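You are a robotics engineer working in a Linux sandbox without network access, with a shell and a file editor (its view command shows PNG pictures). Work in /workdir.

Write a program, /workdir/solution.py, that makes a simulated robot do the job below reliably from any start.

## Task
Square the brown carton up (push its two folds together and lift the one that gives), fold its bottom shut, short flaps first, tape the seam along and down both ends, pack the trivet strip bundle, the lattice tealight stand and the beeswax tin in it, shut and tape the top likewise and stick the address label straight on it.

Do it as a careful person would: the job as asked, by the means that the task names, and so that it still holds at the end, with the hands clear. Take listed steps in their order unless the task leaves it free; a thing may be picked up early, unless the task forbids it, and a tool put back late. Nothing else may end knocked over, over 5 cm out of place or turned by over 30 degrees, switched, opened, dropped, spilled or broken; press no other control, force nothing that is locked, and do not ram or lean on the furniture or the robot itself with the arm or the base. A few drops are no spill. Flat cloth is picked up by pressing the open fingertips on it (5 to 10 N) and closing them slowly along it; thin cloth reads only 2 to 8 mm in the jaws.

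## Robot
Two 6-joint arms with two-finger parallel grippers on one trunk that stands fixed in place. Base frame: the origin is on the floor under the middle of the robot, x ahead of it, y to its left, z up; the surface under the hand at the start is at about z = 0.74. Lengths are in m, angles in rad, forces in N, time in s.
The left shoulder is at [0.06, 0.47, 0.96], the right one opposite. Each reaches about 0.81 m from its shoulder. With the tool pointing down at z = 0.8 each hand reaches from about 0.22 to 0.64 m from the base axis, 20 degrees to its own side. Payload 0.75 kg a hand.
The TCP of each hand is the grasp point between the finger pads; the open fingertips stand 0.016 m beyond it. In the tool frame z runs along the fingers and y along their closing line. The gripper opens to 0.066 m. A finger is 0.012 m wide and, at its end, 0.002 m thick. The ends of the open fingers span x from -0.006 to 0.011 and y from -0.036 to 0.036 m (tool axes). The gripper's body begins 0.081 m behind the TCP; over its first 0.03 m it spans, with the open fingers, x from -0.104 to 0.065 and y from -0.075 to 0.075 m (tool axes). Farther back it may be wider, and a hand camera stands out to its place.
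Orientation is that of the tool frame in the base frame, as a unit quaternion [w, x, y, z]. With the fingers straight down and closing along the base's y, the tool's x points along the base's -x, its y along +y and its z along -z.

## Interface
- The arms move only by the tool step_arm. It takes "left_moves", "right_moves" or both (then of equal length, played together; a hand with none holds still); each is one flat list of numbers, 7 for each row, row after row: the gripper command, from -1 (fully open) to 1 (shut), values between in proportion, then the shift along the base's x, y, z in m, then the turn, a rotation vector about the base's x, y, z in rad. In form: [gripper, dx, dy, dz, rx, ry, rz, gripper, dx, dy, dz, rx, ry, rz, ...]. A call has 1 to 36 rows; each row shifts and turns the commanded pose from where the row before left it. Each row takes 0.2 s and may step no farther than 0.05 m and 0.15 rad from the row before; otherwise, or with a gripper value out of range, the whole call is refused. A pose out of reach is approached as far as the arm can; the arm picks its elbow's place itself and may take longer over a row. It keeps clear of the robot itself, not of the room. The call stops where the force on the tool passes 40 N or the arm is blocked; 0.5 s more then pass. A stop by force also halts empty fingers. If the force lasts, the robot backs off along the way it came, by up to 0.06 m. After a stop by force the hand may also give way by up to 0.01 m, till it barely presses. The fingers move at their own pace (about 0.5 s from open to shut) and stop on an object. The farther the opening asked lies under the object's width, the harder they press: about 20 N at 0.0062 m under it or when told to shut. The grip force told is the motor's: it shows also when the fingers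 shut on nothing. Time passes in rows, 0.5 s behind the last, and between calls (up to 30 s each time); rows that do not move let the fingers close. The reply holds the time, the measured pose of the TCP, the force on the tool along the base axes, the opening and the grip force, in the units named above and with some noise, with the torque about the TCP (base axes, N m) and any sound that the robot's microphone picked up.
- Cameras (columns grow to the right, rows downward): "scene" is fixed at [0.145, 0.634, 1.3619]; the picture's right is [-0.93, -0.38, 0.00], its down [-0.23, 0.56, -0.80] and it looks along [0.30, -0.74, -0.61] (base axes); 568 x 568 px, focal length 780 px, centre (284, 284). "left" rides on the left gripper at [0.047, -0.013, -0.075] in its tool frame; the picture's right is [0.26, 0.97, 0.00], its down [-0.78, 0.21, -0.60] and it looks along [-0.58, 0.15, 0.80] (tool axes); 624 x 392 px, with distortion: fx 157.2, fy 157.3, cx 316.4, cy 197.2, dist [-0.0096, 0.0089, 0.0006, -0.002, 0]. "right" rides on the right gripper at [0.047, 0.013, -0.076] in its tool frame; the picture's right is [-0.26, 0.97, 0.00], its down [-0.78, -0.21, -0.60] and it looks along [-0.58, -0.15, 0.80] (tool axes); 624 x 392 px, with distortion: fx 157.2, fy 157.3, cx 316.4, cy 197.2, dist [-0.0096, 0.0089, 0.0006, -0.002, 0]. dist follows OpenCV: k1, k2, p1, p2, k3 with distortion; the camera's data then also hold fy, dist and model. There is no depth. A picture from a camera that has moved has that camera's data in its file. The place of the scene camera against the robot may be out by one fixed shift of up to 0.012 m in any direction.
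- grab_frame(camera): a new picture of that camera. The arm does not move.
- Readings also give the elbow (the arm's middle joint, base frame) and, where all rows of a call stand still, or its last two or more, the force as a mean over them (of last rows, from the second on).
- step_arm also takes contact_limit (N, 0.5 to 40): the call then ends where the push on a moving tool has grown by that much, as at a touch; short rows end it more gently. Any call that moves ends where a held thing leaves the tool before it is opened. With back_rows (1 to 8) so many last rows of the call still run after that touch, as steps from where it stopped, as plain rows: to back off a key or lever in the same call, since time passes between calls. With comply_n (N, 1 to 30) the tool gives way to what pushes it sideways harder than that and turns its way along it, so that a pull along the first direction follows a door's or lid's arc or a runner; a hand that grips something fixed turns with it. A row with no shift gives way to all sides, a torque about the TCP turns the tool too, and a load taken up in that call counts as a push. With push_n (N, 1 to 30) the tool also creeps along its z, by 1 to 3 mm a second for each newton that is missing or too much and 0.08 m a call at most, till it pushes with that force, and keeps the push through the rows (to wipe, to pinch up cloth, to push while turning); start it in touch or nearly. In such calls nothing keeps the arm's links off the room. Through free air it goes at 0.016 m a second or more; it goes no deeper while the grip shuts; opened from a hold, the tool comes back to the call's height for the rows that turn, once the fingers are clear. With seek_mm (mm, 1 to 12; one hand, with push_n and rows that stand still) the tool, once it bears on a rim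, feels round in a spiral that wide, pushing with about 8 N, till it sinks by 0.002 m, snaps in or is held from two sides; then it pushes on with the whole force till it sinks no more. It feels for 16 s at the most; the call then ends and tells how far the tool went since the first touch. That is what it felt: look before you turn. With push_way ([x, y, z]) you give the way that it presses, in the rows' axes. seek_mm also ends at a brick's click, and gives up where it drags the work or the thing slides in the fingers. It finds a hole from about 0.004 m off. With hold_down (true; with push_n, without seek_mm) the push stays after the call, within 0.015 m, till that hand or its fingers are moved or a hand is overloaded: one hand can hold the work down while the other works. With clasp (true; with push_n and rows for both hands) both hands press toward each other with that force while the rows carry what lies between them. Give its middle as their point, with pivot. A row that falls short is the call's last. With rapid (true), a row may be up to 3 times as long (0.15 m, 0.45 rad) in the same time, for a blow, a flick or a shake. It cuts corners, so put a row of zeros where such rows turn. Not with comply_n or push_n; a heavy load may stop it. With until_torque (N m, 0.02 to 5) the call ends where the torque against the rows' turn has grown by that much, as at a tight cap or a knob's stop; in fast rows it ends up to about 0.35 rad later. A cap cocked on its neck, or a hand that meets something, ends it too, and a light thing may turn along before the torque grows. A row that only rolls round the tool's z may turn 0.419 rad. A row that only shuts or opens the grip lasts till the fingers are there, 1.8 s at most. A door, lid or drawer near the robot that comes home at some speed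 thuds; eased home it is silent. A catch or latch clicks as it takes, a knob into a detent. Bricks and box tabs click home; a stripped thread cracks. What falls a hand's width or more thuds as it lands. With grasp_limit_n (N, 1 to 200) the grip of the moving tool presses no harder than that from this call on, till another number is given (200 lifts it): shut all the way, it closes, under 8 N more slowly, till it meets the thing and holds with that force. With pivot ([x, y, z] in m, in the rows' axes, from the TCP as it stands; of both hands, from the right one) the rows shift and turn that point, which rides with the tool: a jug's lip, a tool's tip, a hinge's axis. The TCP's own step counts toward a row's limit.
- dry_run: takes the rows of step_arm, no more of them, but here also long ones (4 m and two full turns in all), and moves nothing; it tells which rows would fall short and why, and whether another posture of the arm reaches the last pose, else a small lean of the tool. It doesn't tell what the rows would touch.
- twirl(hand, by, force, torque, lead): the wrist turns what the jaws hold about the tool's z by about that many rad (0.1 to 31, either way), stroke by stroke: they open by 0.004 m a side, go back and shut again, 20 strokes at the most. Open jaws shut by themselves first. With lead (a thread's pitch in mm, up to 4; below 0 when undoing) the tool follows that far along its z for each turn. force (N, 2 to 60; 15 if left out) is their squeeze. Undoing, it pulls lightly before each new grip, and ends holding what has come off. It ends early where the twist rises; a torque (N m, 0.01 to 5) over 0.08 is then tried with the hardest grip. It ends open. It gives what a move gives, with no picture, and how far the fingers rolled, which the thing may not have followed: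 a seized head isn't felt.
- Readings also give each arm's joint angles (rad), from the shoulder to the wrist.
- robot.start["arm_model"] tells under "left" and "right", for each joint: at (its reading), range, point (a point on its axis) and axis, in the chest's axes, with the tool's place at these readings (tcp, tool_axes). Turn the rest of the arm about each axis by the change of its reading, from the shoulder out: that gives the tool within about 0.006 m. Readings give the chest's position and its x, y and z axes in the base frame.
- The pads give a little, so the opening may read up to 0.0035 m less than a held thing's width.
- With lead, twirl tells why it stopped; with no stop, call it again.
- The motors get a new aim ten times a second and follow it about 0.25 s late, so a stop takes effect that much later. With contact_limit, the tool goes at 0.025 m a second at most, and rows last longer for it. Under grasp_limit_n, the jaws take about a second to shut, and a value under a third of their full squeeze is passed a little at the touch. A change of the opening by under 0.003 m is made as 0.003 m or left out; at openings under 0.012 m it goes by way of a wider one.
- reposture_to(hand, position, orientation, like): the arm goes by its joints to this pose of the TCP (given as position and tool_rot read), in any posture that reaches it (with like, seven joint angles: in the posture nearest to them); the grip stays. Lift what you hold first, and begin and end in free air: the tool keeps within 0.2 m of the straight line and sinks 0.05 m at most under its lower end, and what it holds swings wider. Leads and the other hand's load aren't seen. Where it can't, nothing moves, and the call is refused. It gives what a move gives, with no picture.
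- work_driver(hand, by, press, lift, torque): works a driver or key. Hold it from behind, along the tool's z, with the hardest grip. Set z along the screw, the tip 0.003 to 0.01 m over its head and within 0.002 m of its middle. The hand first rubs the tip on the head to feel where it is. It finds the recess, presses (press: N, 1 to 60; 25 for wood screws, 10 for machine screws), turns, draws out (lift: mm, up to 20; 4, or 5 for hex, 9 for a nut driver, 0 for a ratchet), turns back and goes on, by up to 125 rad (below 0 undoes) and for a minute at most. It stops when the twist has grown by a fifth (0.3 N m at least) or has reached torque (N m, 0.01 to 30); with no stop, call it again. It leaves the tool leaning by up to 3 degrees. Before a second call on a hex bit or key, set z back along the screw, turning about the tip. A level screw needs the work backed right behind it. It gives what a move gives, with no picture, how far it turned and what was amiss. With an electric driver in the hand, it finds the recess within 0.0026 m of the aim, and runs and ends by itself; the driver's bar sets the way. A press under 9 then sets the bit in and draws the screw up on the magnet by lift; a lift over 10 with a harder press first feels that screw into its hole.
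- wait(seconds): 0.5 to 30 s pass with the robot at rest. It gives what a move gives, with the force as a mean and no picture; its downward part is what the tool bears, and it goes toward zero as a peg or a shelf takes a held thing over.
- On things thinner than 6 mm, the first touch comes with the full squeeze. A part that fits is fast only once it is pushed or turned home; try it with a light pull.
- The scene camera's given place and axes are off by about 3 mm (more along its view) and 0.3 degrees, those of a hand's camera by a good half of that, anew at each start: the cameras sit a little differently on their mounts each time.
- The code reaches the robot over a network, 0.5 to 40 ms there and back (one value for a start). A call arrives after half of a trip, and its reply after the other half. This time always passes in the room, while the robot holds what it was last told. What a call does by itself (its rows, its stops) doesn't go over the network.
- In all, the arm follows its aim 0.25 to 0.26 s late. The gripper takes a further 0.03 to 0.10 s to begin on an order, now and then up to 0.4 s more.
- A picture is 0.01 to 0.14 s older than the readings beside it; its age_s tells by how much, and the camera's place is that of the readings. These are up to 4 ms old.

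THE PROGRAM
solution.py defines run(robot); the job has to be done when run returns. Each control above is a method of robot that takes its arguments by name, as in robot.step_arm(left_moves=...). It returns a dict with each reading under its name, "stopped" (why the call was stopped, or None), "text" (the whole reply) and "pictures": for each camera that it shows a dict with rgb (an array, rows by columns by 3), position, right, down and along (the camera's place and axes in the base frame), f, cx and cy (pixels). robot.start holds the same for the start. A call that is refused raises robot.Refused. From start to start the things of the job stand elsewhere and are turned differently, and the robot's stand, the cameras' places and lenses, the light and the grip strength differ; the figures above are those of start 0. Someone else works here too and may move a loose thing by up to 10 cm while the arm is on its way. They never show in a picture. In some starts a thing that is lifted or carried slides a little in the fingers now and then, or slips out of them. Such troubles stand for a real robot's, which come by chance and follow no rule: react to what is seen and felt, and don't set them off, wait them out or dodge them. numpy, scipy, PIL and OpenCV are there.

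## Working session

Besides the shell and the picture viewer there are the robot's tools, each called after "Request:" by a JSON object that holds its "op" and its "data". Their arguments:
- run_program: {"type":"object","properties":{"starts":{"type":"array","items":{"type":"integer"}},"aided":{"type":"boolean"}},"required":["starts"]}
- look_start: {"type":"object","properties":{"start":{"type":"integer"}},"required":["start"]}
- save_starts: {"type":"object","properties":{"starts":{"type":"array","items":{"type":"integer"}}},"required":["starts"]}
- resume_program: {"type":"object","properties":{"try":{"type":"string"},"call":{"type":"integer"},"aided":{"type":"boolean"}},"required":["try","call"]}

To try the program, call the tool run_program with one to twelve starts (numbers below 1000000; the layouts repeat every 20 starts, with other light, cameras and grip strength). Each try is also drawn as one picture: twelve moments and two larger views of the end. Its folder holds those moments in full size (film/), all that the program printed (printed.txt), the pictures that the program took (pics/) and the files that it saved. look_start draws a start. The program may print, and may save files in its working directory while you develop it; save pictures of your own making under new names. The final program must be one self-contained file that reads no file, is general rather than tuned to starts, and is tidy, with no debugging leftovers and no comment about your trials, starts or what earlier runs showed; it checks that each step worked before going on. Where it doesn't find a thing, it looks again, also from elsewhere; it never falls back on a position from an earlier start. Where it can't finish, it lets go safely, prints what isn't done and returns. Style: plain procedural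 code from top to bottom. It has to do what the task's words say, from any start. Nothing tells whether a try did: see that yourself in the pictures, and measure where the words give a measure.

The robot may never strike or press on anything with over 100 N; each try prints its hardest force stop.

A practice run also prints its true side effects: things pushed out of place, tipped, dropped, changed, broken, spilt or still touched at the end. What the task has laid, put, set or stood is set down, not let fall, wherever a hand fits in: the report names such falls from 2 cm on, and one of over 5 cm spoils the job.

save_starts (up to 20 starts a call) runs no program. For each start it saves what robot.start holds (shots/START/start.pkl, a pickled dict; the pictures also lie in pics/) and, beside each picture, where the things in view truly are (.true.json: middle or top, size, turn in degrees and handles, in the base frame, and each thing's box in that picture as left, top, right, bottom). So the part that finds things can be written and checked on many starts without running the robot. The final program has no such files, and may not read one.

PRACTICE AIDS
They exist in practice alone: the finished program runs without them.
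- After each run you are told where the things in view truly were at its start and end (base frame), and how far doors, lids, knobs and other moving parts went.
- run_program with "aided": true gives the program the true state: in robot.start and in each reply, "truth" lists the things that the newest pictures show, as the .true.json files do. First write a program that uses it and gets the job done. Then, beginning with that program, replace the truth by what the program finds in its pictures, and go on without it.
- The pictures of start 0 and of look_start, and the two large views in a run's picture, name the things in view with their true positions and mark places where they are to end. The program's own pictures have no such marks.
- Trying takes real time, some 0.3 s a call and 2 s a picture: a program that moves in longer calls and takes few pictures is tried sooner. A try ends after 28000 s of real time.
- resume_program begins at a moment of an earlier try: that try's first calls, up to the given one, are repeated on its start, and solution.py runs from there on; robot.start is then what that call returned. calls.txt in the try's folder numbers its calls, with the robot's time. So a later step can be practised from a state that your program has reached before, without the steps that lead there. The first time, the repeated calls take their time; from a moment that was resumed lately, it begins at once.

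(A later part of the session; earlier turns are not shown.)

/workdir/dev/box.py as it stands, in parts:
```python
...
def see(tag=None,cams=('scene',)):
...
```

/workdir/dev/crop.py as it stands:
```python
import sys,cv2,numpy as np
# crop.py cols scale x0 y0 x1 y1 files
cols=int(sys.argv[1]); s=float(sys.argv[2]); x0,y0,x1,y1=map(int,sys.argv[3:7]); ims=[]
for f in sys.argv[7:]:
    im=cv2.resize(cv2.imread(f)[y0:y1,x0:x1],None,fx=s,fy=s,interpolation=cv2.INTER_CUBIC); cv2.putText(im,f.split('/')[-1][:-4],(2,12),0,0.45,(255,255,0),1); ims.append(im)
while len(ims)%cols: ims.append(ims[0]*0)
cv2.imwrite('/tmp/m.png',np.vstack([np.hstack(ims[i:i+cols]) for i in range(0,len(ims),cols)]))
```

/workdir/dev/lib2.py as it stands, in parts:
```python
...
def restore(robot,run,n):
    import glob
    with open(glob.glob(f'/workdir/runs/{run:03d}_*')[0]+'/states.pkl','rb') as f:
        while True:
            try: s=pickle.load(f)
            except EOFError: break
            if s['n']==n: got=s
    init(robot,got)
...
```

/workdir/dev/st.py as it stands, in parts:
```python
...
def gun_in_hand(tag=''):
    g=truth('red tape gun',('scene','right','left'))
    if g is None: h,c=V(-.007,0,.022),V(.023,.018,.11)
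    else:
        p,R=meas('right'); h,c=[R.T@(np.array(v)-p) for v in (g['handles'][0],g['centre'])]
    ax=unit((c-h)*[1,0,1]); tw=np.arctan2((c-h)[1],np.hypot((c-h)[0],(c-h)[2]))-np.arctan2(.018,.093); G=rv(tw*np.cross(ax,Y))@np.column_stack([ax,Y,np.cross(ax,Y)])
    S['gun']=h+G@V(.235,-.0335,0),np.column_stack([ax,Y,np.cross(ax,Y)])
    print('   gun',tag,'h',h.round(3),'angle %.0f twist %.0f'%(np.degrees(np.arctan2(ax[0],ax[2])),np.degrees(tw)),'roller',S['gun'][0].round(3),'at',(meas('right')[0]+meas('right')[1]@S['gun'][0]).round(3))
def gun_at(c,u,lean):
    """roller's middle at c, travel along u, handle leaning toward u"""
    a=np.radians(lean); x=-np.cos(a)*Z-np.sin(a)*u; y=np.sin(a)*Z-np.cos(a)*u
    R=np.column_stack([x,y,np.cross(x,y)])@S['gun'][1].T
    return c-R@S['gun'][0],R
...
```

Request:
{"op": "resume_program", "data": {"try": "047_start2", "call": 281, "aided": true}}

```text
start 2: the program ran to its end; ended at 369 s after 58 calls; force stops 0; side effects: order gun is still touched; picture: runs/048_start2/film.png
truly, at the start (base frame, m): brown carton middle [0.371, -0.112, 0.742], turned -94.0 degrees; trivet strip bundle middle [0.488, 0.189, 0.749], turned 120.0 degrees; brown carton inside top [0.326, -0.11, 0.813], turned -94.0 degrees; lattice tealight stand middle [0.52, 0.034, 0.76], turned -112.0 degrees; beeswax tin middle [0.327, 0.083, 0.75], turned 36.0 degrees; address label middle [0.62, 0.187, 0.815], turned -103.0 degrees; brown carton left bottom flap middle [0.291, -0.072, 0.748], turned to 0.0 degrees (shut 90.0, open 0.0); brown carton front bottom flap middle [0.285, -0.107, 0.742], turned to 0.0 degrees (shut 90.0, open 0.0); brown carton left wall middle [0.373, -0.077, 0.748], turned to 2.0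 degrees (shut 90.0, open 0.0); brown carton back bottom flap middle [0.276, -0.247, 0.751], turned to 0.0 degrees (shut 90.0, open 0.0); brown carton back wall middle [0.362, -0.252, 0.751], turned to 178.0 degrees (shut 90.0, open 0.0); brown carton left top flap middle [0.455, -0.082, 0.748], turned to 0.0 degrees (shut 90.0, open 0.0); brown carton front top flap middle [0.457, -0.118, 0.742], turned to 0.0 degrees (shut 90.0, open 0.0); label feeder middle [0.645, 0.181, 0.777], turned -103.0 degrees; brown carton back top flap middle [0.448, -0.257, 0.751], turned to 0.0 degrees (shut 90.0, open 0.0); leaflet middle [0.694, -0.167, 0.873], turned -91.0 degrees
truly, at the end (base frame, m): brown carton middle [0.299, -0.101, 0.861], turned -97.0 degrees; trivet strip bundle middle [0.488, 0.189, 0.749], turned 120.0 degrees; brown carton inside top [0.37, -0.109, 0.906], turned -97.0 degrees; lattice tealight stand middle [0.522, 0.038, 0.76], turned -114.0 degrees; beeswax tin middle [0.327, 0.083, 0.75], turned 36.0 degrees; address label middle [0.62, 0.187, 0.815], turned -103.0 degrees; red tape gun middle [0.35, -0.266, 1.084], turned 83.0 degrees; brown carton left bottom flap middle [0.378, -0.039, 0.908], turned to 90.0 degrees (shut 90.0, open 0.0); brown carton left wall middle [0.383, -0.003, 0.861], turned to 89.4 degrees (shut 90.0, open 0.0); brown carton front bottom flap middle [0.334, -0.105, 0.912], turned to 90.3 degrees (shut 90.0, open 0.0); brown carton back bottom flap middle [0.406, -0.114, 0.912], turned to 90.3 degrees (shut 90.0, open 0.0); brown carton left top flap middle [0.383, -0.004, 0.779], turned to 1.2 degrees (shut 90.0, open 0.0); brown carton back wall middle [0.442, -0.119, 0.861], turned to 90.6 degrees (shut 90.0, open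 0.0); brown carton right bottom flap middle [0.362, -0.18, 0.908], turned to 90.0 degrees (shut 90.0, open 0.0); brown carton front top flap middle [0.299, -0.101, 0.775], turned to 0.0 degrees (shut 90.0, open 0.0); brown carton right wall middle [0.358, -0.216, 0.861], turned to 89.4 degrees (shut 90.0, open 0.0)
truly, parts that move: brown carton left bottom flap turns from 90 (shut) to 0 (open) degrees: 0 at the start, 0 to 90 on the way, 90 at the end; brown carton front bottom flap turns from 90 (shut) to 0 (open) degrees: 0 at the start, 0 to 90.3 on the way, 90.3 at the end; brown carton left wall turns from 90 (shut) to 0 (open) degrees: 2 at the start, 2 to 89.4 on the way, 89.4 at the end; brown carton back bottom flap turns from 90 (shut) to 0 (open) degrees: 0 at the start, 0 to 90.3 on the way, 90.3 at the end; brown carton back wall turns from 90 (shut) to 0 (open) degrees: 178 at the start, 90.6 to 178 on the way, 90.6 at the end; brown carton left top flap turns from 90 (shut) to 0 (open) degrees: 0 at the start, 0 to 1.2 on the way, 1.2 at the end; brown carton front top flap turns from 90 (shut) to 0 (open) degrees: 0 at the start, -3 to 1.9 on the way, 0 at the end; brown carton back top flap turns from 90 (shut) to 0 (open) degrees: 0 at the start, 0 to 0.4 on the way, 0.4 at the end
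```

```bash
cd /workdir; dev/p 220; ls runs/048_start2/pics/*.png | tr '\n' ' '
```

```text
/workdir/runs/048_start2
start n=282 t=343 [ 0.368 -0.11   0.861] yaw -97 Z [-0. -0. -1.] th 89 bb=90 fb=90 ft=1 lb=90 
   gun  h [-0.008  0.005  0.018] angle -0 twist 2 roller [-0.01  -0.021  0.254] at [ 0.365 -0.227  0.918]
edge n=285 t=346 [ 0.368 -0.11   0.861] yaw -97 Z [-0. -0. -1.] th 89 bb=90 fb=90 ft=1 lb=90 
      l F[  0.   0. -10.] e[-1.  2. -6.] r F[ 0.  0. -4.] e[ 0. -4. -4.]
   gun  h [-0.01   0.006  0.017] angle -0 twist 1 roller [-0.011 -0.022  0.252] at [ 0.358 -0.229  0.918]
30 n=289 t=347 [ 0.368 -0.11   0.861] yaw -97 Z [-0. -0. -1.] th 89 bb=90 fb=90 ft=1 lb=90 
      l F[  0.   0. -10.] e[-1.  2. -6.] r F[ 0.1  1.2 -2.2] e[ 1. -2. -3.]
   gun  h [-0.011  0.007  0.017] angle -1 twist 1 roller [-0.016 -0.022  0.252] at [ 0.361 -0.231  0.914]
60 n=293 t=348 [ 0.368 -0.11   0.861] yaw -97 Z [-0. -0. -1.] th 89 bb=90 fb=90 ft=1 lb=90 
      l F[  0.   0. -10.] e[-1.  2. -6.] r F[ 0.3  2.2 -1.3] e[-0.  0. -1.]
   gun  h [-0.013  0.007  0.016] angle -1 twist 1 roller [-0.018 -0.023  0.252] at [ 0.359 -0.233  0.91 ]
90 n=297 t=350 [ 0.368 -0.11   0.861] yaw -97 Z [-0. -0. -1.] th 89 bb=90 fb=90 ft=1 lb=90 
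      l F[  0.   0. -10.] e[-1.  2. -6.] r F[ 0.3  2.5 -0. ] e[ 1. -1.  0.]
   gun  h [-0.014  0.006  0.016] angle -1 twist 2 roller [-0.018 -0.022  0.252] at [ 0.358 -0.231  0.892]
0.02 n=301 t=351 [ 0.368 -0.11   0.861] yaw -97 Z [-0. -0. -1.] th 89 bb=90 fb=90 ft=1 lb=90 
      l F[  0.   0. -10.] e[-1.  2. -6.] r F[ 0.2  2.  -0. ] e[ 0. -0. -0.]
   gun  h [-0.014  0.005  0.016] angle -2 twist 1 roller [-0.021 -0.025  0.251] at [ 0.36  -0.235  0.868]
0.04 n=305 t=352 [ 0.368 -0.11   0.861] yaw -97 Z [-0. -0. -1.] th 89 bb=90 fb=90 ft=1 lb=90 
      l F[  0.   0. -10.] e[-1.  2. -6.] r F[ 0.2  2.  -0. ] e[ 1. -1. -0.]
time_s: 351.9
left_position: [0.3767, -0.0264, 0.9217]
left_tool_rot: [-0.29, -0.617, 0.688, -0.248]
left_force: [-0.1, -0.9, 14.7]
left_moment: [-0.23, 0.12, 0.06]
left_finger_gap: 0.0496
left_grip_force: 0.1
left_joint angles: [0.815, 0.574, 0.0, 1.396, 0.853, 0.813, 1.784]
left_elbow: [0.206, 0.315, 1.1801]
right_position: [0.3197, -0.4205, 1.0363]
right_tool_rot: [0.024, 0.047, 0.89, 0.453]
right_force: [0.7, -0.3, -0.6]
right_moment: [-0.33, 0.16, -0.02]
right_finger_gap: 0.0217
right_grip_force: 26.3
right_joint angles: [-0.429, -0.234, 0.0, 2.187, 0.873, 1.59, -0.496]
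right_elbow: [0.0488, -0.465, 1.266]
right joints allow a turn about the tool's z of: [3.491, -2.443]
chest position: [-0.0001, -0.0001, 0.96]
chest axes: [[1.0, 0.0, 0.0001], [0.0, 1.0, 0.0], [-0.0001, 0.0, 1.0]]
['stopped', 'text', 'time_s', 'left_position', 'left_tool_rot', 'left_force', 'left_moment', 'left_finger_gap', 'left_grip_force', 'left_joint angles', 'left_elbow', 'right_position', 'right_tool_rot', 'right_force', 'ri
MARK wall call 306 t 351.9
   gun  h [-0.011  0.006  0.017] angle -1 twist 1 roller [-0.015 -0.025  0.252] at [ 0.352 -0.23   0.871]
45 n=309 t=354 [ 0.368 -0.11   0.861] yaw -97 Z [-0. -0. -1.] th 89 bb=90 fb=90 ft=1 lb=90 
      l F[  0.   0. -10.] e[-1.  2. -6.] r F[ 0.2  2.  -0. ] e[ 0. -0. -1.]
about the tool's z of: [3.142, -2.793]
chest position: [-0.0001, -0.0001, 0.96]
chest axes: [[1.0, 0.0, 0.0001], [0.0, 1.0, 0.0], [-0.0001, 0.0, 1.0]]
   gun  h [-0.008  0.005  0.018] angle 0 twist -1 roller [-0.007 -0.031  0.252] at [ 0.349 -0.235  0.87 ]
35 n=313 t=355 [ 0.368 -0.11   0.861] yaw -97 Z [-0. -0. -1.] th 89 bb=90 fb=90 ft=1 lb=90 
      l F[  0.   0. -10.] e[-1.  2. -6.] r F[ 0.2  2.  -0. ] e[ 0. -1. -0.]
about the tool's z of: [2.793, -3.142]
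chest position: [-0.0001, -0.0001, 0.96]
chest axes: [[1.0, 0.0, 0.0002], [0.0, 1.0, 0.0], [-0.0002, 0.0, 1.0]]
   gun  h [-0.006  0.002  0.019] angle 2 twist -3 roller [ 0.002 -0.042  0.252] at [ 0.345 -0.238  0.868]
25 n=317 t=358 [ 0.368 -0.11   0.861] yaw -97 Z [-0. -0. -1.] th 89 bb=90 fb=90 ft=1 lb=90 
      l F[  0.   0. -10.] e[-1.  2. -6.] r F[ 0.2  2.  -0. ] e[-0. -1. -1.]
he tool's z of: [2.618, -3.491]
chest position: [-0.0001, -0.0001, 0.96]
chest axes: [[1.0, 0.0, 0.0002], [0.0, 1.0, 0.0001], [-0.0002, -0.0001, 1.0]]
   gun  h [-0.005 -0.     0.02 ] angle 3 twist -5 roller [ 0.007 -0.054  0.251] at [ 0.349 -0.248  0.873]
15 n=321 t=359 [ 0.371 -0.11   0.861] yaw -97 Z [-0. -0. -1.] th 89 bb=90 fb=90 lb=90 
      l F[  0.   0. -10.] e[-1.  2. -6.] r F[ 0.2  2.  -0. ] e[ 0. -6.  1.]
he tool's z of: [2.269, -3.665]
chest position: [-0.0002, -0.0002, 0.96]
chest axes: [[1.0, 0.0, 0.0003], [0.0, 1.0, 0.0001], [-0.0003, -0.0001, 1.0]]
   gun  h [-0.004 -0.004  0.021] angle 3 twist -9 roller [ 0.01  -0.072  0.248] at [ 0.354 -0.255  0.883]
5 n=325 t=362 [ 0.374 -0.111  0.861] yaw -97 Z [-0. -0. -1.] th 89 bb=90 fb=90 ft=-3 lb=90 
      l F[  0.   0. -10.] e[-1.  3. -6.] r F[ 0.2  2.  -0. ] e[ 2. -8.  7.]
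the tool's z of: [2.094, -3.84]
chest position: [-0.0003, -0.0002, 0.96]
chest axes: [[1.0, 0.0, 0.0003], [0.0, 1.0, 0.0001], [-0.0003, -0.0001, 1.0]]
MARK cut call 326 t 361.6
   gun  h [-0.004  0.     0.02 ] angle 4 twist -5 roller [ 0.013 -0.056  0.25 ] at [ 0.352 -0.249  0.875]
off n=329 t=364 [ 0.372 -0.11   0.861] yaw -97 Z [-0. -0. -1.] th 89 bb=90 fb=90 ft=-1 lb=90 
      l F[  0.   0. -10.] e[-1.  3. -6.] r F[0. 0. 0.] e[ 1. -5. -1.]
   gun  h [-0.004  0.001  0.019] angle 4 twist -5 roller [ 0.011 -0.051  0.25 ] at [ 0.349 -0.289  0.934]
off n=333 t=366 [ 0.371 -0.11   0.861] yaw -97 Z [-0. -0. -1.] th 89 bb=90 fb=90 lb=90 
      l F[  0.   0. -10.] e[-1.  3. -6.] r F[0. 0. 0.] e[-1.  1. -1.]
MARK off call 334 t 366.3
left up n=336 t=368 [ 0.37  -0.11   0.861] yaw -97 Z [-0. -0. -1.] th 89 bb=90 fb=90 lb=90 
left up n=338 t=369 [ 0.37  -0.11   0.861] yaw -97 Z [-0. -0. -1.] th 89 bb=90 fb=90 lb=90 
MARK free call 339 t 368.9
runs/048_start2/pics/326_left.png runs/048_start2/pics/327_scene.png runs/048_start2/pics/329_scene.png runs/048_start2/pics/330_scene.png runs/048_start2/pics/331_left.png runs/048_start2/pics/333_scene.png runs/048_start2/pics/334_scene.png runs/048_start2/pics/335_left.png runs/048_start2/pics/337_scene.png runs/048_start2/pics/338_scene.png runs/048_start2/pics/339_left.png runs/048_start2/pics/341_scene.png runs/048_start2/pics/342_scene.png runs/048_start2/pics/343_left.png runs/048_start2/pics/345_scene.png runs/048_start2/pics/346_scene.png runs/048_start2/pics/347_left.png runs/048_start2/pics/349_scene.png runs/048_start2/pics/350_scene.png runs/048_start2/pics/351_left.png runs/048_start2/pics/353_scene.png runs/048_start2/pics/354_scene.png runs/048_start2/pics/355_left.png runs/048_start2/pics/357_scene.png runs/048_start2/pics/358_scene.png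 runs/048_start2/pics/359_left.png runs/048_start2/pics/361_scene.png runs/048_start2/pics/362_scene.png runs/048_start2/pics/363_left.png runs/048_start2/pics/365_scene.png runs/048_start2/pics/366_scene.png runs/048_start2/pics/367_left.png runs/048_start2/pics/369_scene.png runs/048_start2/pics/370_scene.png runs/048_start2/pics/371_left.png runs/048_start2/pics/373_scene.png runs/048_start2/pics/374_scene.png runs/048_start2/pics/375_left.png runs/048_start2/pics/377_scene.png runs/048_start2/pics/378_scene.png runs/048_start2/pics/379_left.png runs/048_start2/pics/381_scene.png runs/048_start2/pics/383_scene.png runs/048_start2/pics/384_right.png 
```

View /workdir/runs/048_start2/film.png

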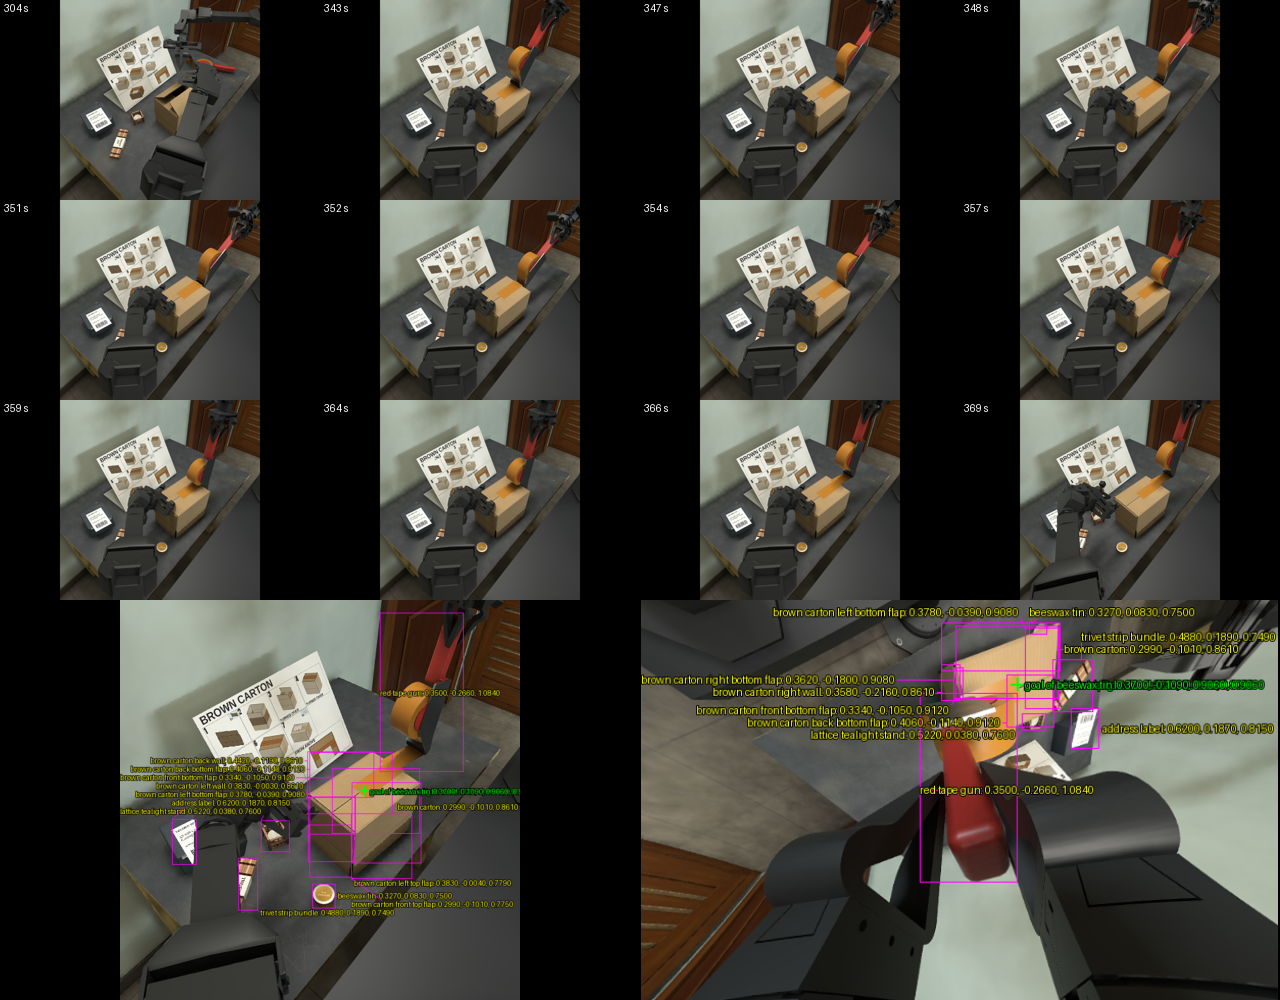

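```bash
cd /workdir/runs/048_start2/pics; python3 ../../../dev/crop.py 4 3 340 130 470 290 334_scene.png 342_scene.png 350_scene.png 354_scene.png 358_scene.png 362_scene.png 366_scene.png 370_scene.png 374_scene.png 378_scene.png 383_scene.png
```

```text
(no output)
```

View /tmp/m.png

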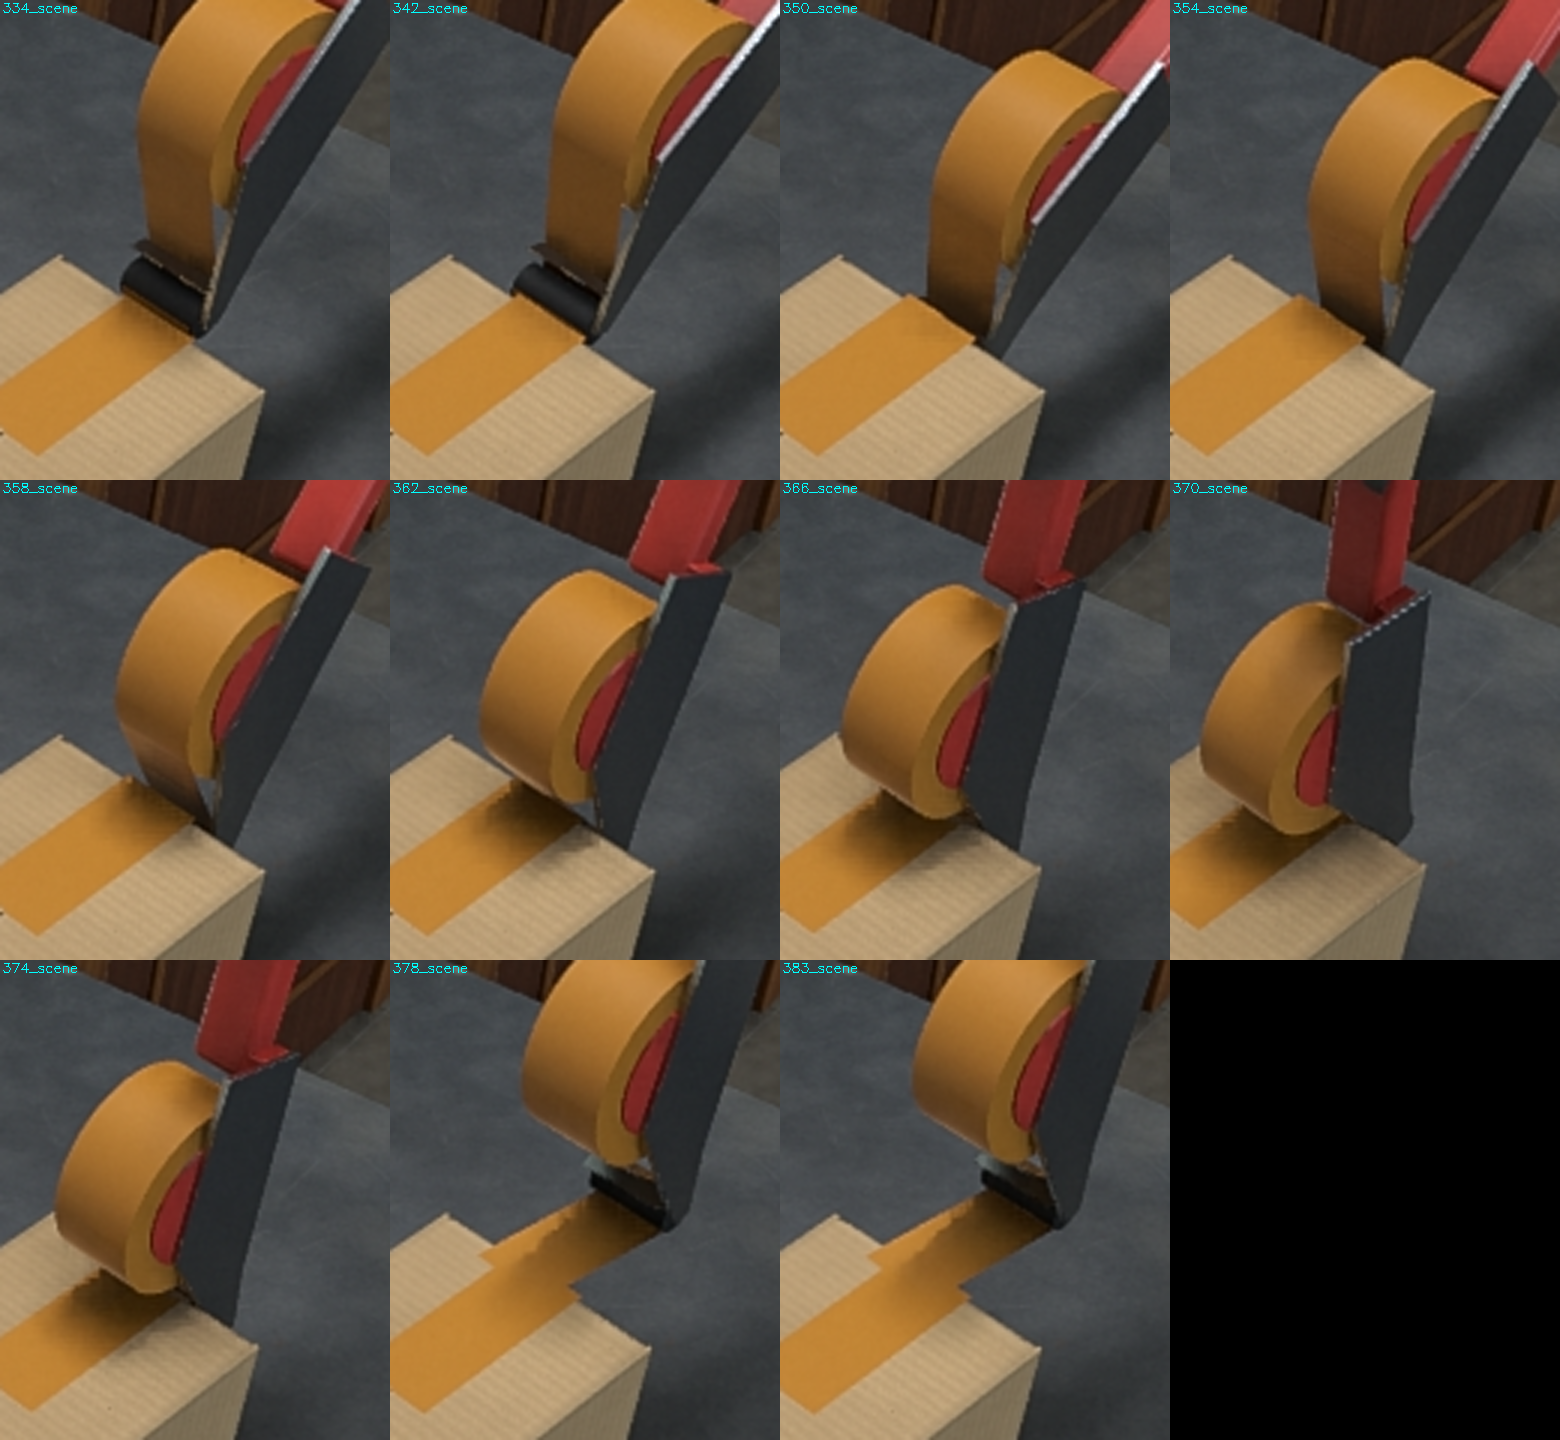

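```bash
cd /workdir/runs/048_start2/pics; python3 ../../../dev/crop.py 1 6 230 30 450 200 384_right.png; cp /tmp/m.png /tmp/a.png;  python3 ../../../dev/crop.py 2 8 370 190 460 280 374_scene.png 378_scene.png; cat 383_scene.true.json 2>/dev/null | head -c 300
```

```text
(no output)
```

View /tmp/a.png

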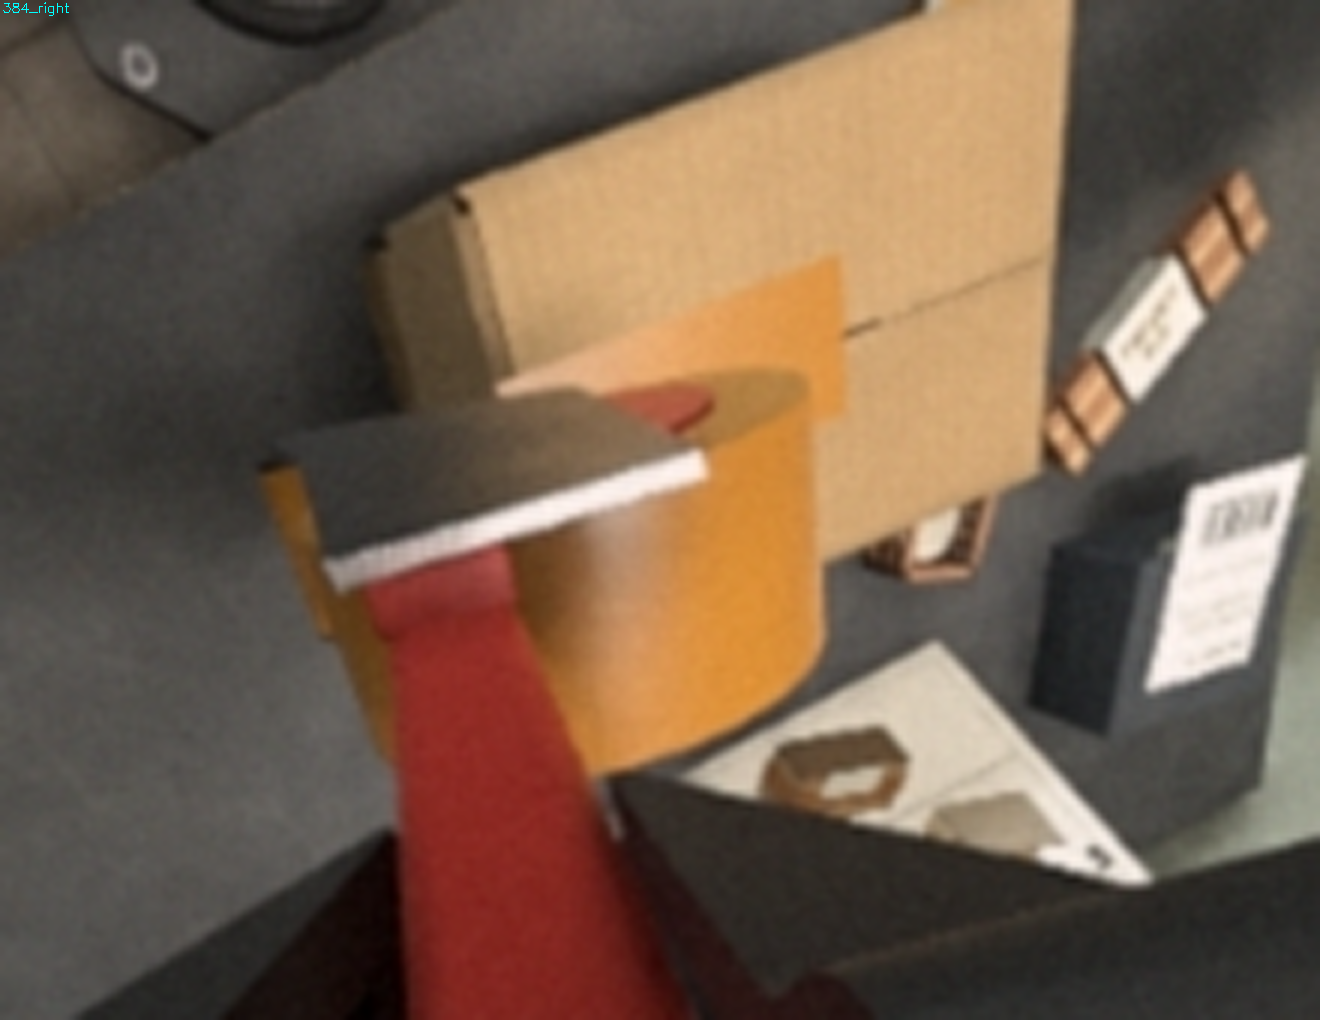

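View /tmp/m.png

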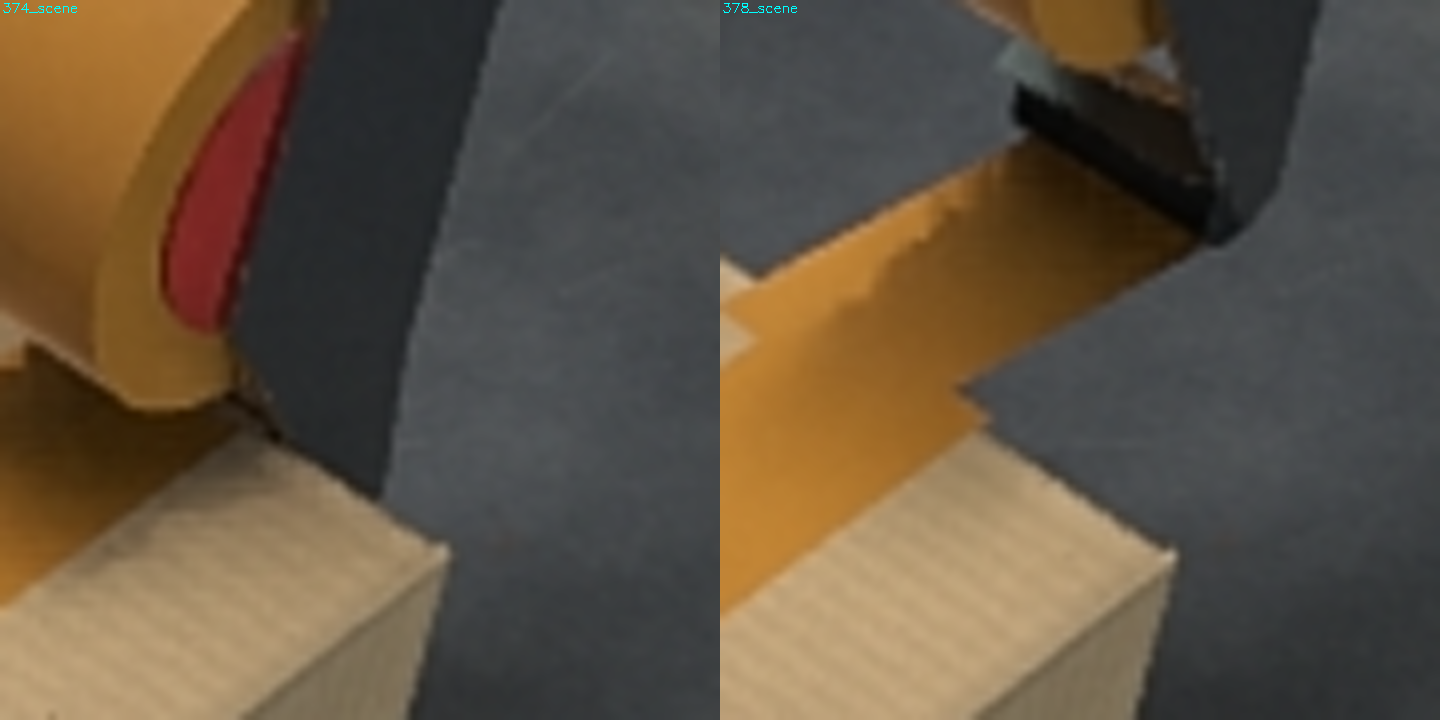

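```bash
cd /workdir/runs/048_start2/pics; python3 ../../../dev/crop.py 4 6 365 215 425 265 330_scene.png 334_scene.png 338_scene.png 342_scene.png 346_scene.png 350_scene.png 354_scene.png 358_scene.png 362_scene.png 366_scene.png 370_scene.png 374_scene.png
```

```text
(no output)
```

View /tmp/m.png

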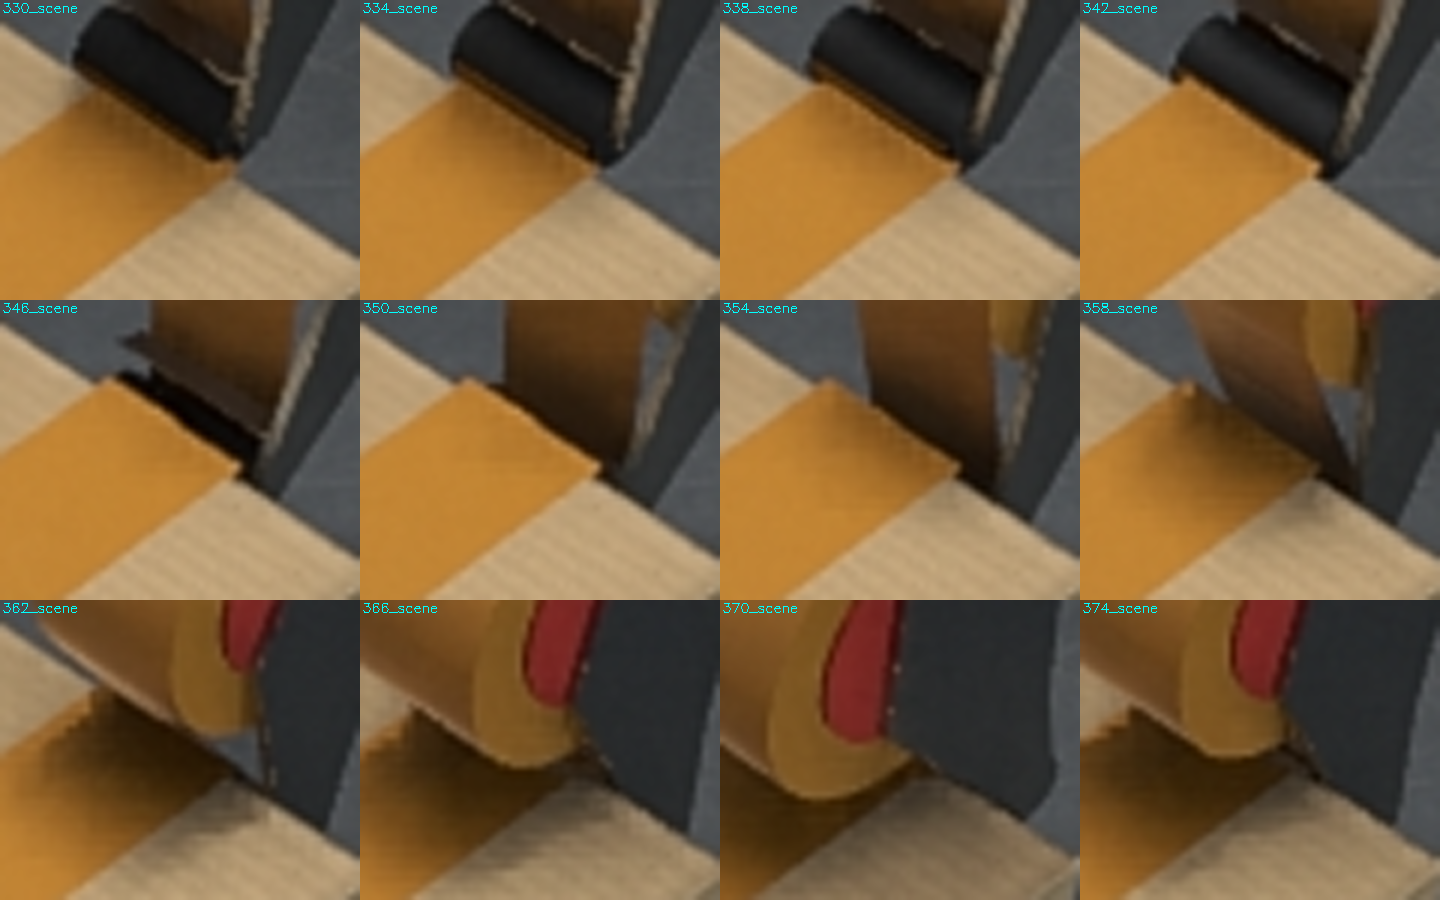

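```bash
cd /workdir; cat > solution.py <<'E'
import sys; sys.path.insert(0,'/workdir/dev')
from st import *
@guard
def run(robot):
    restore(robot,48,339); st=see('start'); p,R,th,_=st; u=R[:,0]; top=p+0.0523*Z
    e=top+0.1075*u
    def at(c,lean,F,tag):
        r=go(right=gun_at(c,u,lean)+(1,F),step=0.015,free=False); gun_in_hand(); see(tag); pic('right'); sh('right')
        if 'ound' in r['text'] or 'heard' in r['text']: print(r['text'][-200:])
        return r
    at(e+0.12*u+0.02*Z,30,O,'a')
    at(e+0.19*u+0.0*Z,30,O,'b')
    for lean in (0,-20,-35,-50,-65): at(e+0.19*u,lean,O,lean)
    at(e+0.22*u-0.02*Z,-65,O,'pull')
    at(e+0.22*u+0.02*Z,0,O,'back')
E
dev/dry | grep -v gun | tail -20
```

```text
start n=339 t=369 [ 0.37  -0.11   0.861] yaw -97 Z [-0. -0. -1.] th 89 bb=90 fb=90 lb=90 
a n=340 t=369 [ 0.37  -0.11   0.861] yaw -97 Z [-0. -0. -1.] th 89 bb=90 fb=90 lb=90 
    r [ 0.33  -0.416  1.176] q [-0.2 -0.3  1.6  0.5  1.8  0.1]
b n=342 t=369 [ 0.37  -0.11   0.861] yaw -97 Z [-0. -0. -1.] th 89 bb=90 fb=90 lb=90 
    r [ 0.311 -0.501  1.15 ] q [-0.6 -0.5  1.8  0.6  1.7 -0.3]
0 n=344 t=369 [ 0.37  -0.11   0.861] yaw -97 Z [-0. -0. -1.] th 89 bb=90 fb=90 lb=90 
    r [ 0.326 -0.37   1.167] q [ 0.5 -0.4  1.6 -0.2  1.6  0.6]
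-20 n=346 t=369 [ 0.37  -0.11   0.861] yaw -97 Z [-0. -0. -1.] th 89 bb=90 fb=90 lb=90 
    r [ 0.336 -0.286  1.141] q [ 0.9 -0.1  1.4 -0.5  1.8  0.8]
-35 n=348 t=369 [ 0.37  -0.11   0.861] yaw -97 Z [-0. -0. -1.] th 89 bb=90 fb=90 lb=90 
    r [ 0.342 -0.232  1.102] q [ 1.   0.2  1.3 -0.6  2.   0.9]
-50 n=350 t=369 [ 0.37  -0.11   0.861] yaw -97 Z [-0. -0. -1.] th 89 bb=90 fb=90 lb=90 
    r [ 0.347 -0.189  1.051] q [ 1.1  0.5  1.1 -0.7  2.1  0.8]
ABORT LIMIT right [ 0.351 -0.161  0.991] [ 1.1   0.77  1.01 -0.84  2.21  0.8 ] [169, 13, 8, 137, 119]
```

```bash
cd /workdir; python3 - <<'E'
s=open('solution.py').read()
s=s.replace("""    for lean in (0,-20,-35,-50,-65): at(e+0.19*u,lean,O,lean)
    at(e+0.22*u-0.02*Z,-65,O,'pull')
    at(e+0.22*u+0.02*Z,0,O,'back')""","""    for lean in (10,-10,-25,-38,-50): at(e+0.2*u-0.07*Z,lean,O,lean)
    at(e+0.23*u-0.09*Z,-50,O,'pull')
    at(e+0.22*u+0.02*Z,0,O,'back')""")
open('solution.py','w').write(s)
E
dev/dry | grep -v gun | tail -8
```

```text
-38 n=350 t=369 [ 0.37  -0.11   0.861] yaw -97 Z [-0. -0. -1.] th 89 bb=90 fb=90 lb=90 
    r [ 0.342 -0.232  1.023] q [ 1.   0.3  1.5 -0.6  1.8  1. ]
-50 n=352 t=369 [ 0.37  -0.11   0.861] yaw -97 Z [-0. -0. -1.] th 89 bb=90 fb=90 lb=90 
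    r [ 0.346 -0.199  0.981] q [ 1.1  0.5  1.4 -0.7  1.9  1. ]
pull n=354 t=369 [ 0.37  -0.11   0.861] yaw -97 Z [-0. -0. -1.] th 89 bb=90 fb=90 lb=90 
    r [ 0.343 -0.229  0.961] q [ 1.   0.4  1.5 -0.7  1.8  1.1]
back n=356 t=369 [ 0.37  -0.11   0.861] yaw -97 Z [-0. -0. -1.] th 89 bb=90 fb=90 lb=90 
    r [ 0.323 -0.4    1.187] q [ 0.4 -0.4  1.6 -0.2  1.7  0.4]
```

Request:
{"op": "resume_program", "data": {"try": "048_start2", "call": 339, "aided": true}}

```text
start 2: the program ran to its end; ended at 387 s after 37 calls; force stops 0; side effects: order gun is still touched; picture: runs/049_start2/film.png
truly, at the start (base frame, m): brown carton middle [0.371, -0.112, 0.742], turned -94.0 degrees; trivet strip bundle middle [0.488, 0.189, 0.749], turned 120.0 degrees; brown carton inside top [0.326, -0.11, 0.813], turned -94.0 degrees; lattice tealight stand middle [0.52, 0.034, 0.76], turned -112.0 degrees; beeswax tin middle [0.327, 0.083, 0.75], turned 36.0 degrees; address label middle [0.62, 0.187, 0.815], turned -103.0 degrees; brown carton left bottom flap middle [0.291, -0.072, 0.748], turned to 0.0 degrees (shut 90.0, open 0.0); brown carton front bottom flap middle [0.285, -0.107, 0.742], turned to 0.0 degrees (shut 90.0, open 0.0); brown carton left wall middle [0.373, -0.077, 0.748], turned to 2.0 degrees (shut 90.0, open 0.0); brown carton back bottom flap middle [0.276, -0.247, 0.751], turned to 0.0 degrees (shut 90.0, open 0.0); brown carton back wall middle [0.362, -0.252, 0.751], turned to 178.0 degrees (shut 90.0, open 0.0); brown carton left top flap middle [0.455, -0.082, 0.748], turned to 0.0 degrees (shut 90.0, open 0.0); brown carton front top flap middle [0.457, -0.118, 0.742], turned to 0.0 degrees (shut 90.0, open 0.0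); label feeder middle [0.645, 0.181, 0.777], turned -103.0 degrees; brown carton back top flap middle [0.448, -0.257, 0.751], turned to 0.0 degrees (shut 90.0, open 0.0); leaflet middle [0.694, -0.167, 0.873], turned -91.0 degrees
truly, at the end (base frame, m): brown carton middle [0.299, -0.101, 0.861], turned -97.0 degrees; trivet strip bundle middle [0.488, 0.189, 0.749], turned 120.0 degrees; brown carton inside top [0.37, -0.109, 0.906], turned -97.0 degrees; lattice tealight stand middle [0.522, 0.038, 0.76], turned -114.0 degrees; beeswax tin middle [0.327, 0.083, 0.75], turned 36.0 degrees; address label middle [0.62, 0.187, 0.815], turned -103.0 degrees; red tape gun middle [0.343, -0.379, 1.081], turned 49.0 degrees; brown carton left bottom flap middle [0.378, -0.039, 0.908], turned to 90.0 degrees (shut 90.0, open 0.0); brown carton left wall middle [0.383, -0.003, 0.861], turned to 89.4 degrees (shut 90.0, open 0.0); brown carton front bottom flap middle [0.334, -0.105, 0.912], turned to 90.3 degrees (shut 90.0, open 0.0); brown carton back bottom flap middle [0.406, -0.114, 0.912], turned to 90.3 degrees (shut 90.0, open 0.0); brown carton left top flap middle [0.383, -0.004, 0.779], turned to 1.2 degrees (shut 90.0, open 0.0); brown carton back wall middle [0.442, -0.119, 0.861], turned to 90.6 degrees (shut 90.0, open 0.0); brown carton right bottom flap middle [0.362, -0.18, 0.908], turned to 90.0 degrees (shut 90.0, open 0.0); brown carton front top flap middle [0.299, -0.101, 0.775], turned to 0.0 degrees (shut 90.0, open 0.0); brown carton right wall middle [0.358, -0.216, 0.861], turned to 89.4 degrees (shut 90.0, open 0.0)
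truly, parts that move: brown carton left bottom flap turns from 90 (shut) to 0 (open) degrees: 0 at the start, 0 to 90 on the way, 90 at the end; brown carton front bottom flap turns from 90 (shut) to 0 (open) degrees: 0 at the start, 0 to 90.3 on the way, 90.3 at the end; brown carton left wall turns from 90 (shut) to 0 (open) degrees: 2 at the start, 2 to 89.4 on the way, 89.4 at the end; brown carton back bottom flap turns from 90 (shut) to 0 (open) degrees: 0 at the start, 0 to 90.3 on the way, 90.3 at the end; brown carton back wall turns from 90 (shut) to 0 (open) degrees: 178 at the start, 90.6 to 178 on the way, 90.6 at the end; brown carton left top flap turns from 90 (shut) to 0 (open) degrees: 0 at the start, 0 to 1.2 on the way, 1.2 at the end; brown carton front top flap turns from 90 (shut) to 0 (open) degrees: 0 at the start, -3 to 1.6 on the way, 0 at the end; brown carton back top flap turns from 90 (shut) to 0 (open) degrees: 0 at the start, 0 to 0 on the way, 0 at the end
```

```bash
cd /workdir; dev/p 150; cd runs/049_start2/pics; python3 ../../../dev/crop.py 4 1.6 320 60 568 330 $(ls *scene.png | awk 'NR%2==1' | tail -9)
```

```text
/workdir/runs/049_start2
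start n=340 t=369 [ 0.37  -0.11   0.861] yaw -97 Z [-0.  0. -1.] th 89 bb=90 fb=90 lb=90 rb=90 
   SOUND 341 heard snap
   gun  h [-0.008  0.003  0.018] angle 3 twist -4 roller [ 0.004 -0.047  0.25 ] at [ 0.357 -0.338  0.937]
a n=343 t=371 [ 0.37  -0.11   0.861] yaw -97 Z [-0.  0. -1.] th 89 bb=90 fb=90 lb=90 rb=90 
    r [ 0.329 -0.417  1.176] e [-0. -2.  1.] [-1. -1. -1.] F [7. 1. 1.] gap 0.0229 q [-0.2 -0.3  1.6  0.5  1.8  0.1]
018, -0.4628, 1.2629]
right joints allow a turn about the tool's z of: [2.967, -3.142]
chest position: [-0.0, -0.0001, 0.96]
chest axes: [[1.0, 0.0, 0.0], [0.0, 1.0, 0.0], [0.0, 0.0, 1.0]]
heard: snap
   gun  h [-0.009  0.004  0.018] angle 2 twist -4 roller [-0.002 -0.047  0.25 ] at [ 0.346 -0.411  0.914]
b n=347 t=373 [ 0.37  -0.11   0.861] yaw -97 Z [-0.  0. -1.] th 89 bb=90 fb=90 lb=90 rb=90 
    r [ 0.318 -0.49   1.153] e [ 0. -3.  1.] [-1. -1. -1.] F [ 1.  1. -1.] gap 0.0229 q [-0.5 -0.3  1.7  0.5  1.9 -0.2]
   gun  h [-0.006  0.003  0.02 ] angle 3 twist -4 roller [ 0.008 -0.049  0.251] at [ 0.33  -0.413  0.842]
10 n=351 t=375 [ 0.37  -0.11   0.861] yaw -97 Z [-0.  0. -1.] th 89 bb=90 fb=90 lb=90 rb=90 
    r [ 0.327 -0.411  1.098] e [1. 1. 1.] [ 0. -1. -0.] F [ 0. -1. -1.] gap 0.0229 q [ 0.1 -0.3  1.8  0.2  1.6  0.2]
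   gun  h [-0.003  0.001  0.023] angle 5 twist 1 roller [ 0.016 -0.029  0.258] at [ 0.328 -0.39   0.831]
-10 n=355 t=377 [ 0.37  -0.11   0.861] yaw -97 Z [-0.  0. -1.] th 89 bb=90 fb=90 lb=90 rb=90 
    r [ 0.338 -0.321  1.082] e [-1.  2. -1.] [1. 0. 0.] F [-7. -4. -8.] gap 0.0217 q [ 0.6 -0.1  1.6 -0.2  1.7  0.7]
   gun  h [-0.002  0.     0.025] angle 5 twist 0 roller [ 0.02  -0.032  0.259] at [ 0.33  -0.409  0.837]
-25 n=359 t=378 [ 0.37  -0.11   0.861] yaw -97 Z [ 0.  0. -1.] th 89 bb=90 fb=90 lb=90 rb=90 
    r [ 0.345 -0.277  1.063] e [-1.  3. -3.] [1. 0. 0.] F [-6. -6. -9.] gap 0.0217 q [ 0.8  0.1  1.5 -0.3  1.8  0.8]
   gun  h [-0.003 -0.     0.026] angle 6 twist 1 roller [ 0.021 -0.03   0.261] at [ 0.331 -0.405  0.832]
-38 n=363 t=380 [ 0.37  -0.11   0.861] yaw -97 Z [ 0.  0. -1.] th 89 bb=90 fb=90 lb=90 rb=90 
    r [ 0.349 -0.226  1.025] e [-2.  5. -4.] [2. 0. 0.] F [-6. -8. -7.] gap 0.0217 q [ 0.9  0.4  1.3 -0.4  1.9  0.9]
   gun  h [-0.004 -0.     0.027] angle 5 twist 2 roller [ 0.017 -0.027  0.262] at [ 0.339 -0.405  0.828]
-50 n=367 t=381 [ 0.37  -0.11   0.861] yaw -97 Z [-0. -0. -1.] th 89 bb=90 fb=90 lb=90 rb=90 
    r [ 0.355 -0.191  0.983] e [ 0.  5. -6.] [2. 1. 0.] F [ -6. -10.  -6.] gap 0.0217 q [ 1.   0.6  1.1 -0.5  2.1  0.9]
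   gun  h [-0.003 -0.     0.027] angle 6 twist 1 roller [ 0.021 -0.03   0.262] at [ 0.326 -0.437  0.812]
pull n=371 t=382 [ 0.37  -0.11   0.861] yaw -97 Z [-0. -0. -1.] th 89 bb=90 fb=90 lb=90 rb=90 
    r [ 0.351 -0.222  0.963] e [ 0.  5. -9.] [1. 1. 0.] F [ 7.  9. -5.] gap 0.0217 q [ 0.9  0.6  1.3 -0.5  2.   1. ]
   gun  h [-0.005  0.003  0.022] angle 4 twist 2 roller [ 0.013 -0.021  0.258] at [ 0.343 -0.424  0.938]
back n=375 t=387 [ 0.37  -0.11   0.861] yaw -97 Z [-0.  0. -1.] th 89 bb=90 fb=90 lb=90 rb=90 
    r [ 0.329 -0.403  1.196] e [-1.  2. -0.] [ 0. -1.  0.] F [-0.  2. -9.] gap 0.0217 q [ 0.3 -0.2  1.4 -0.   1.9  0.4]
```

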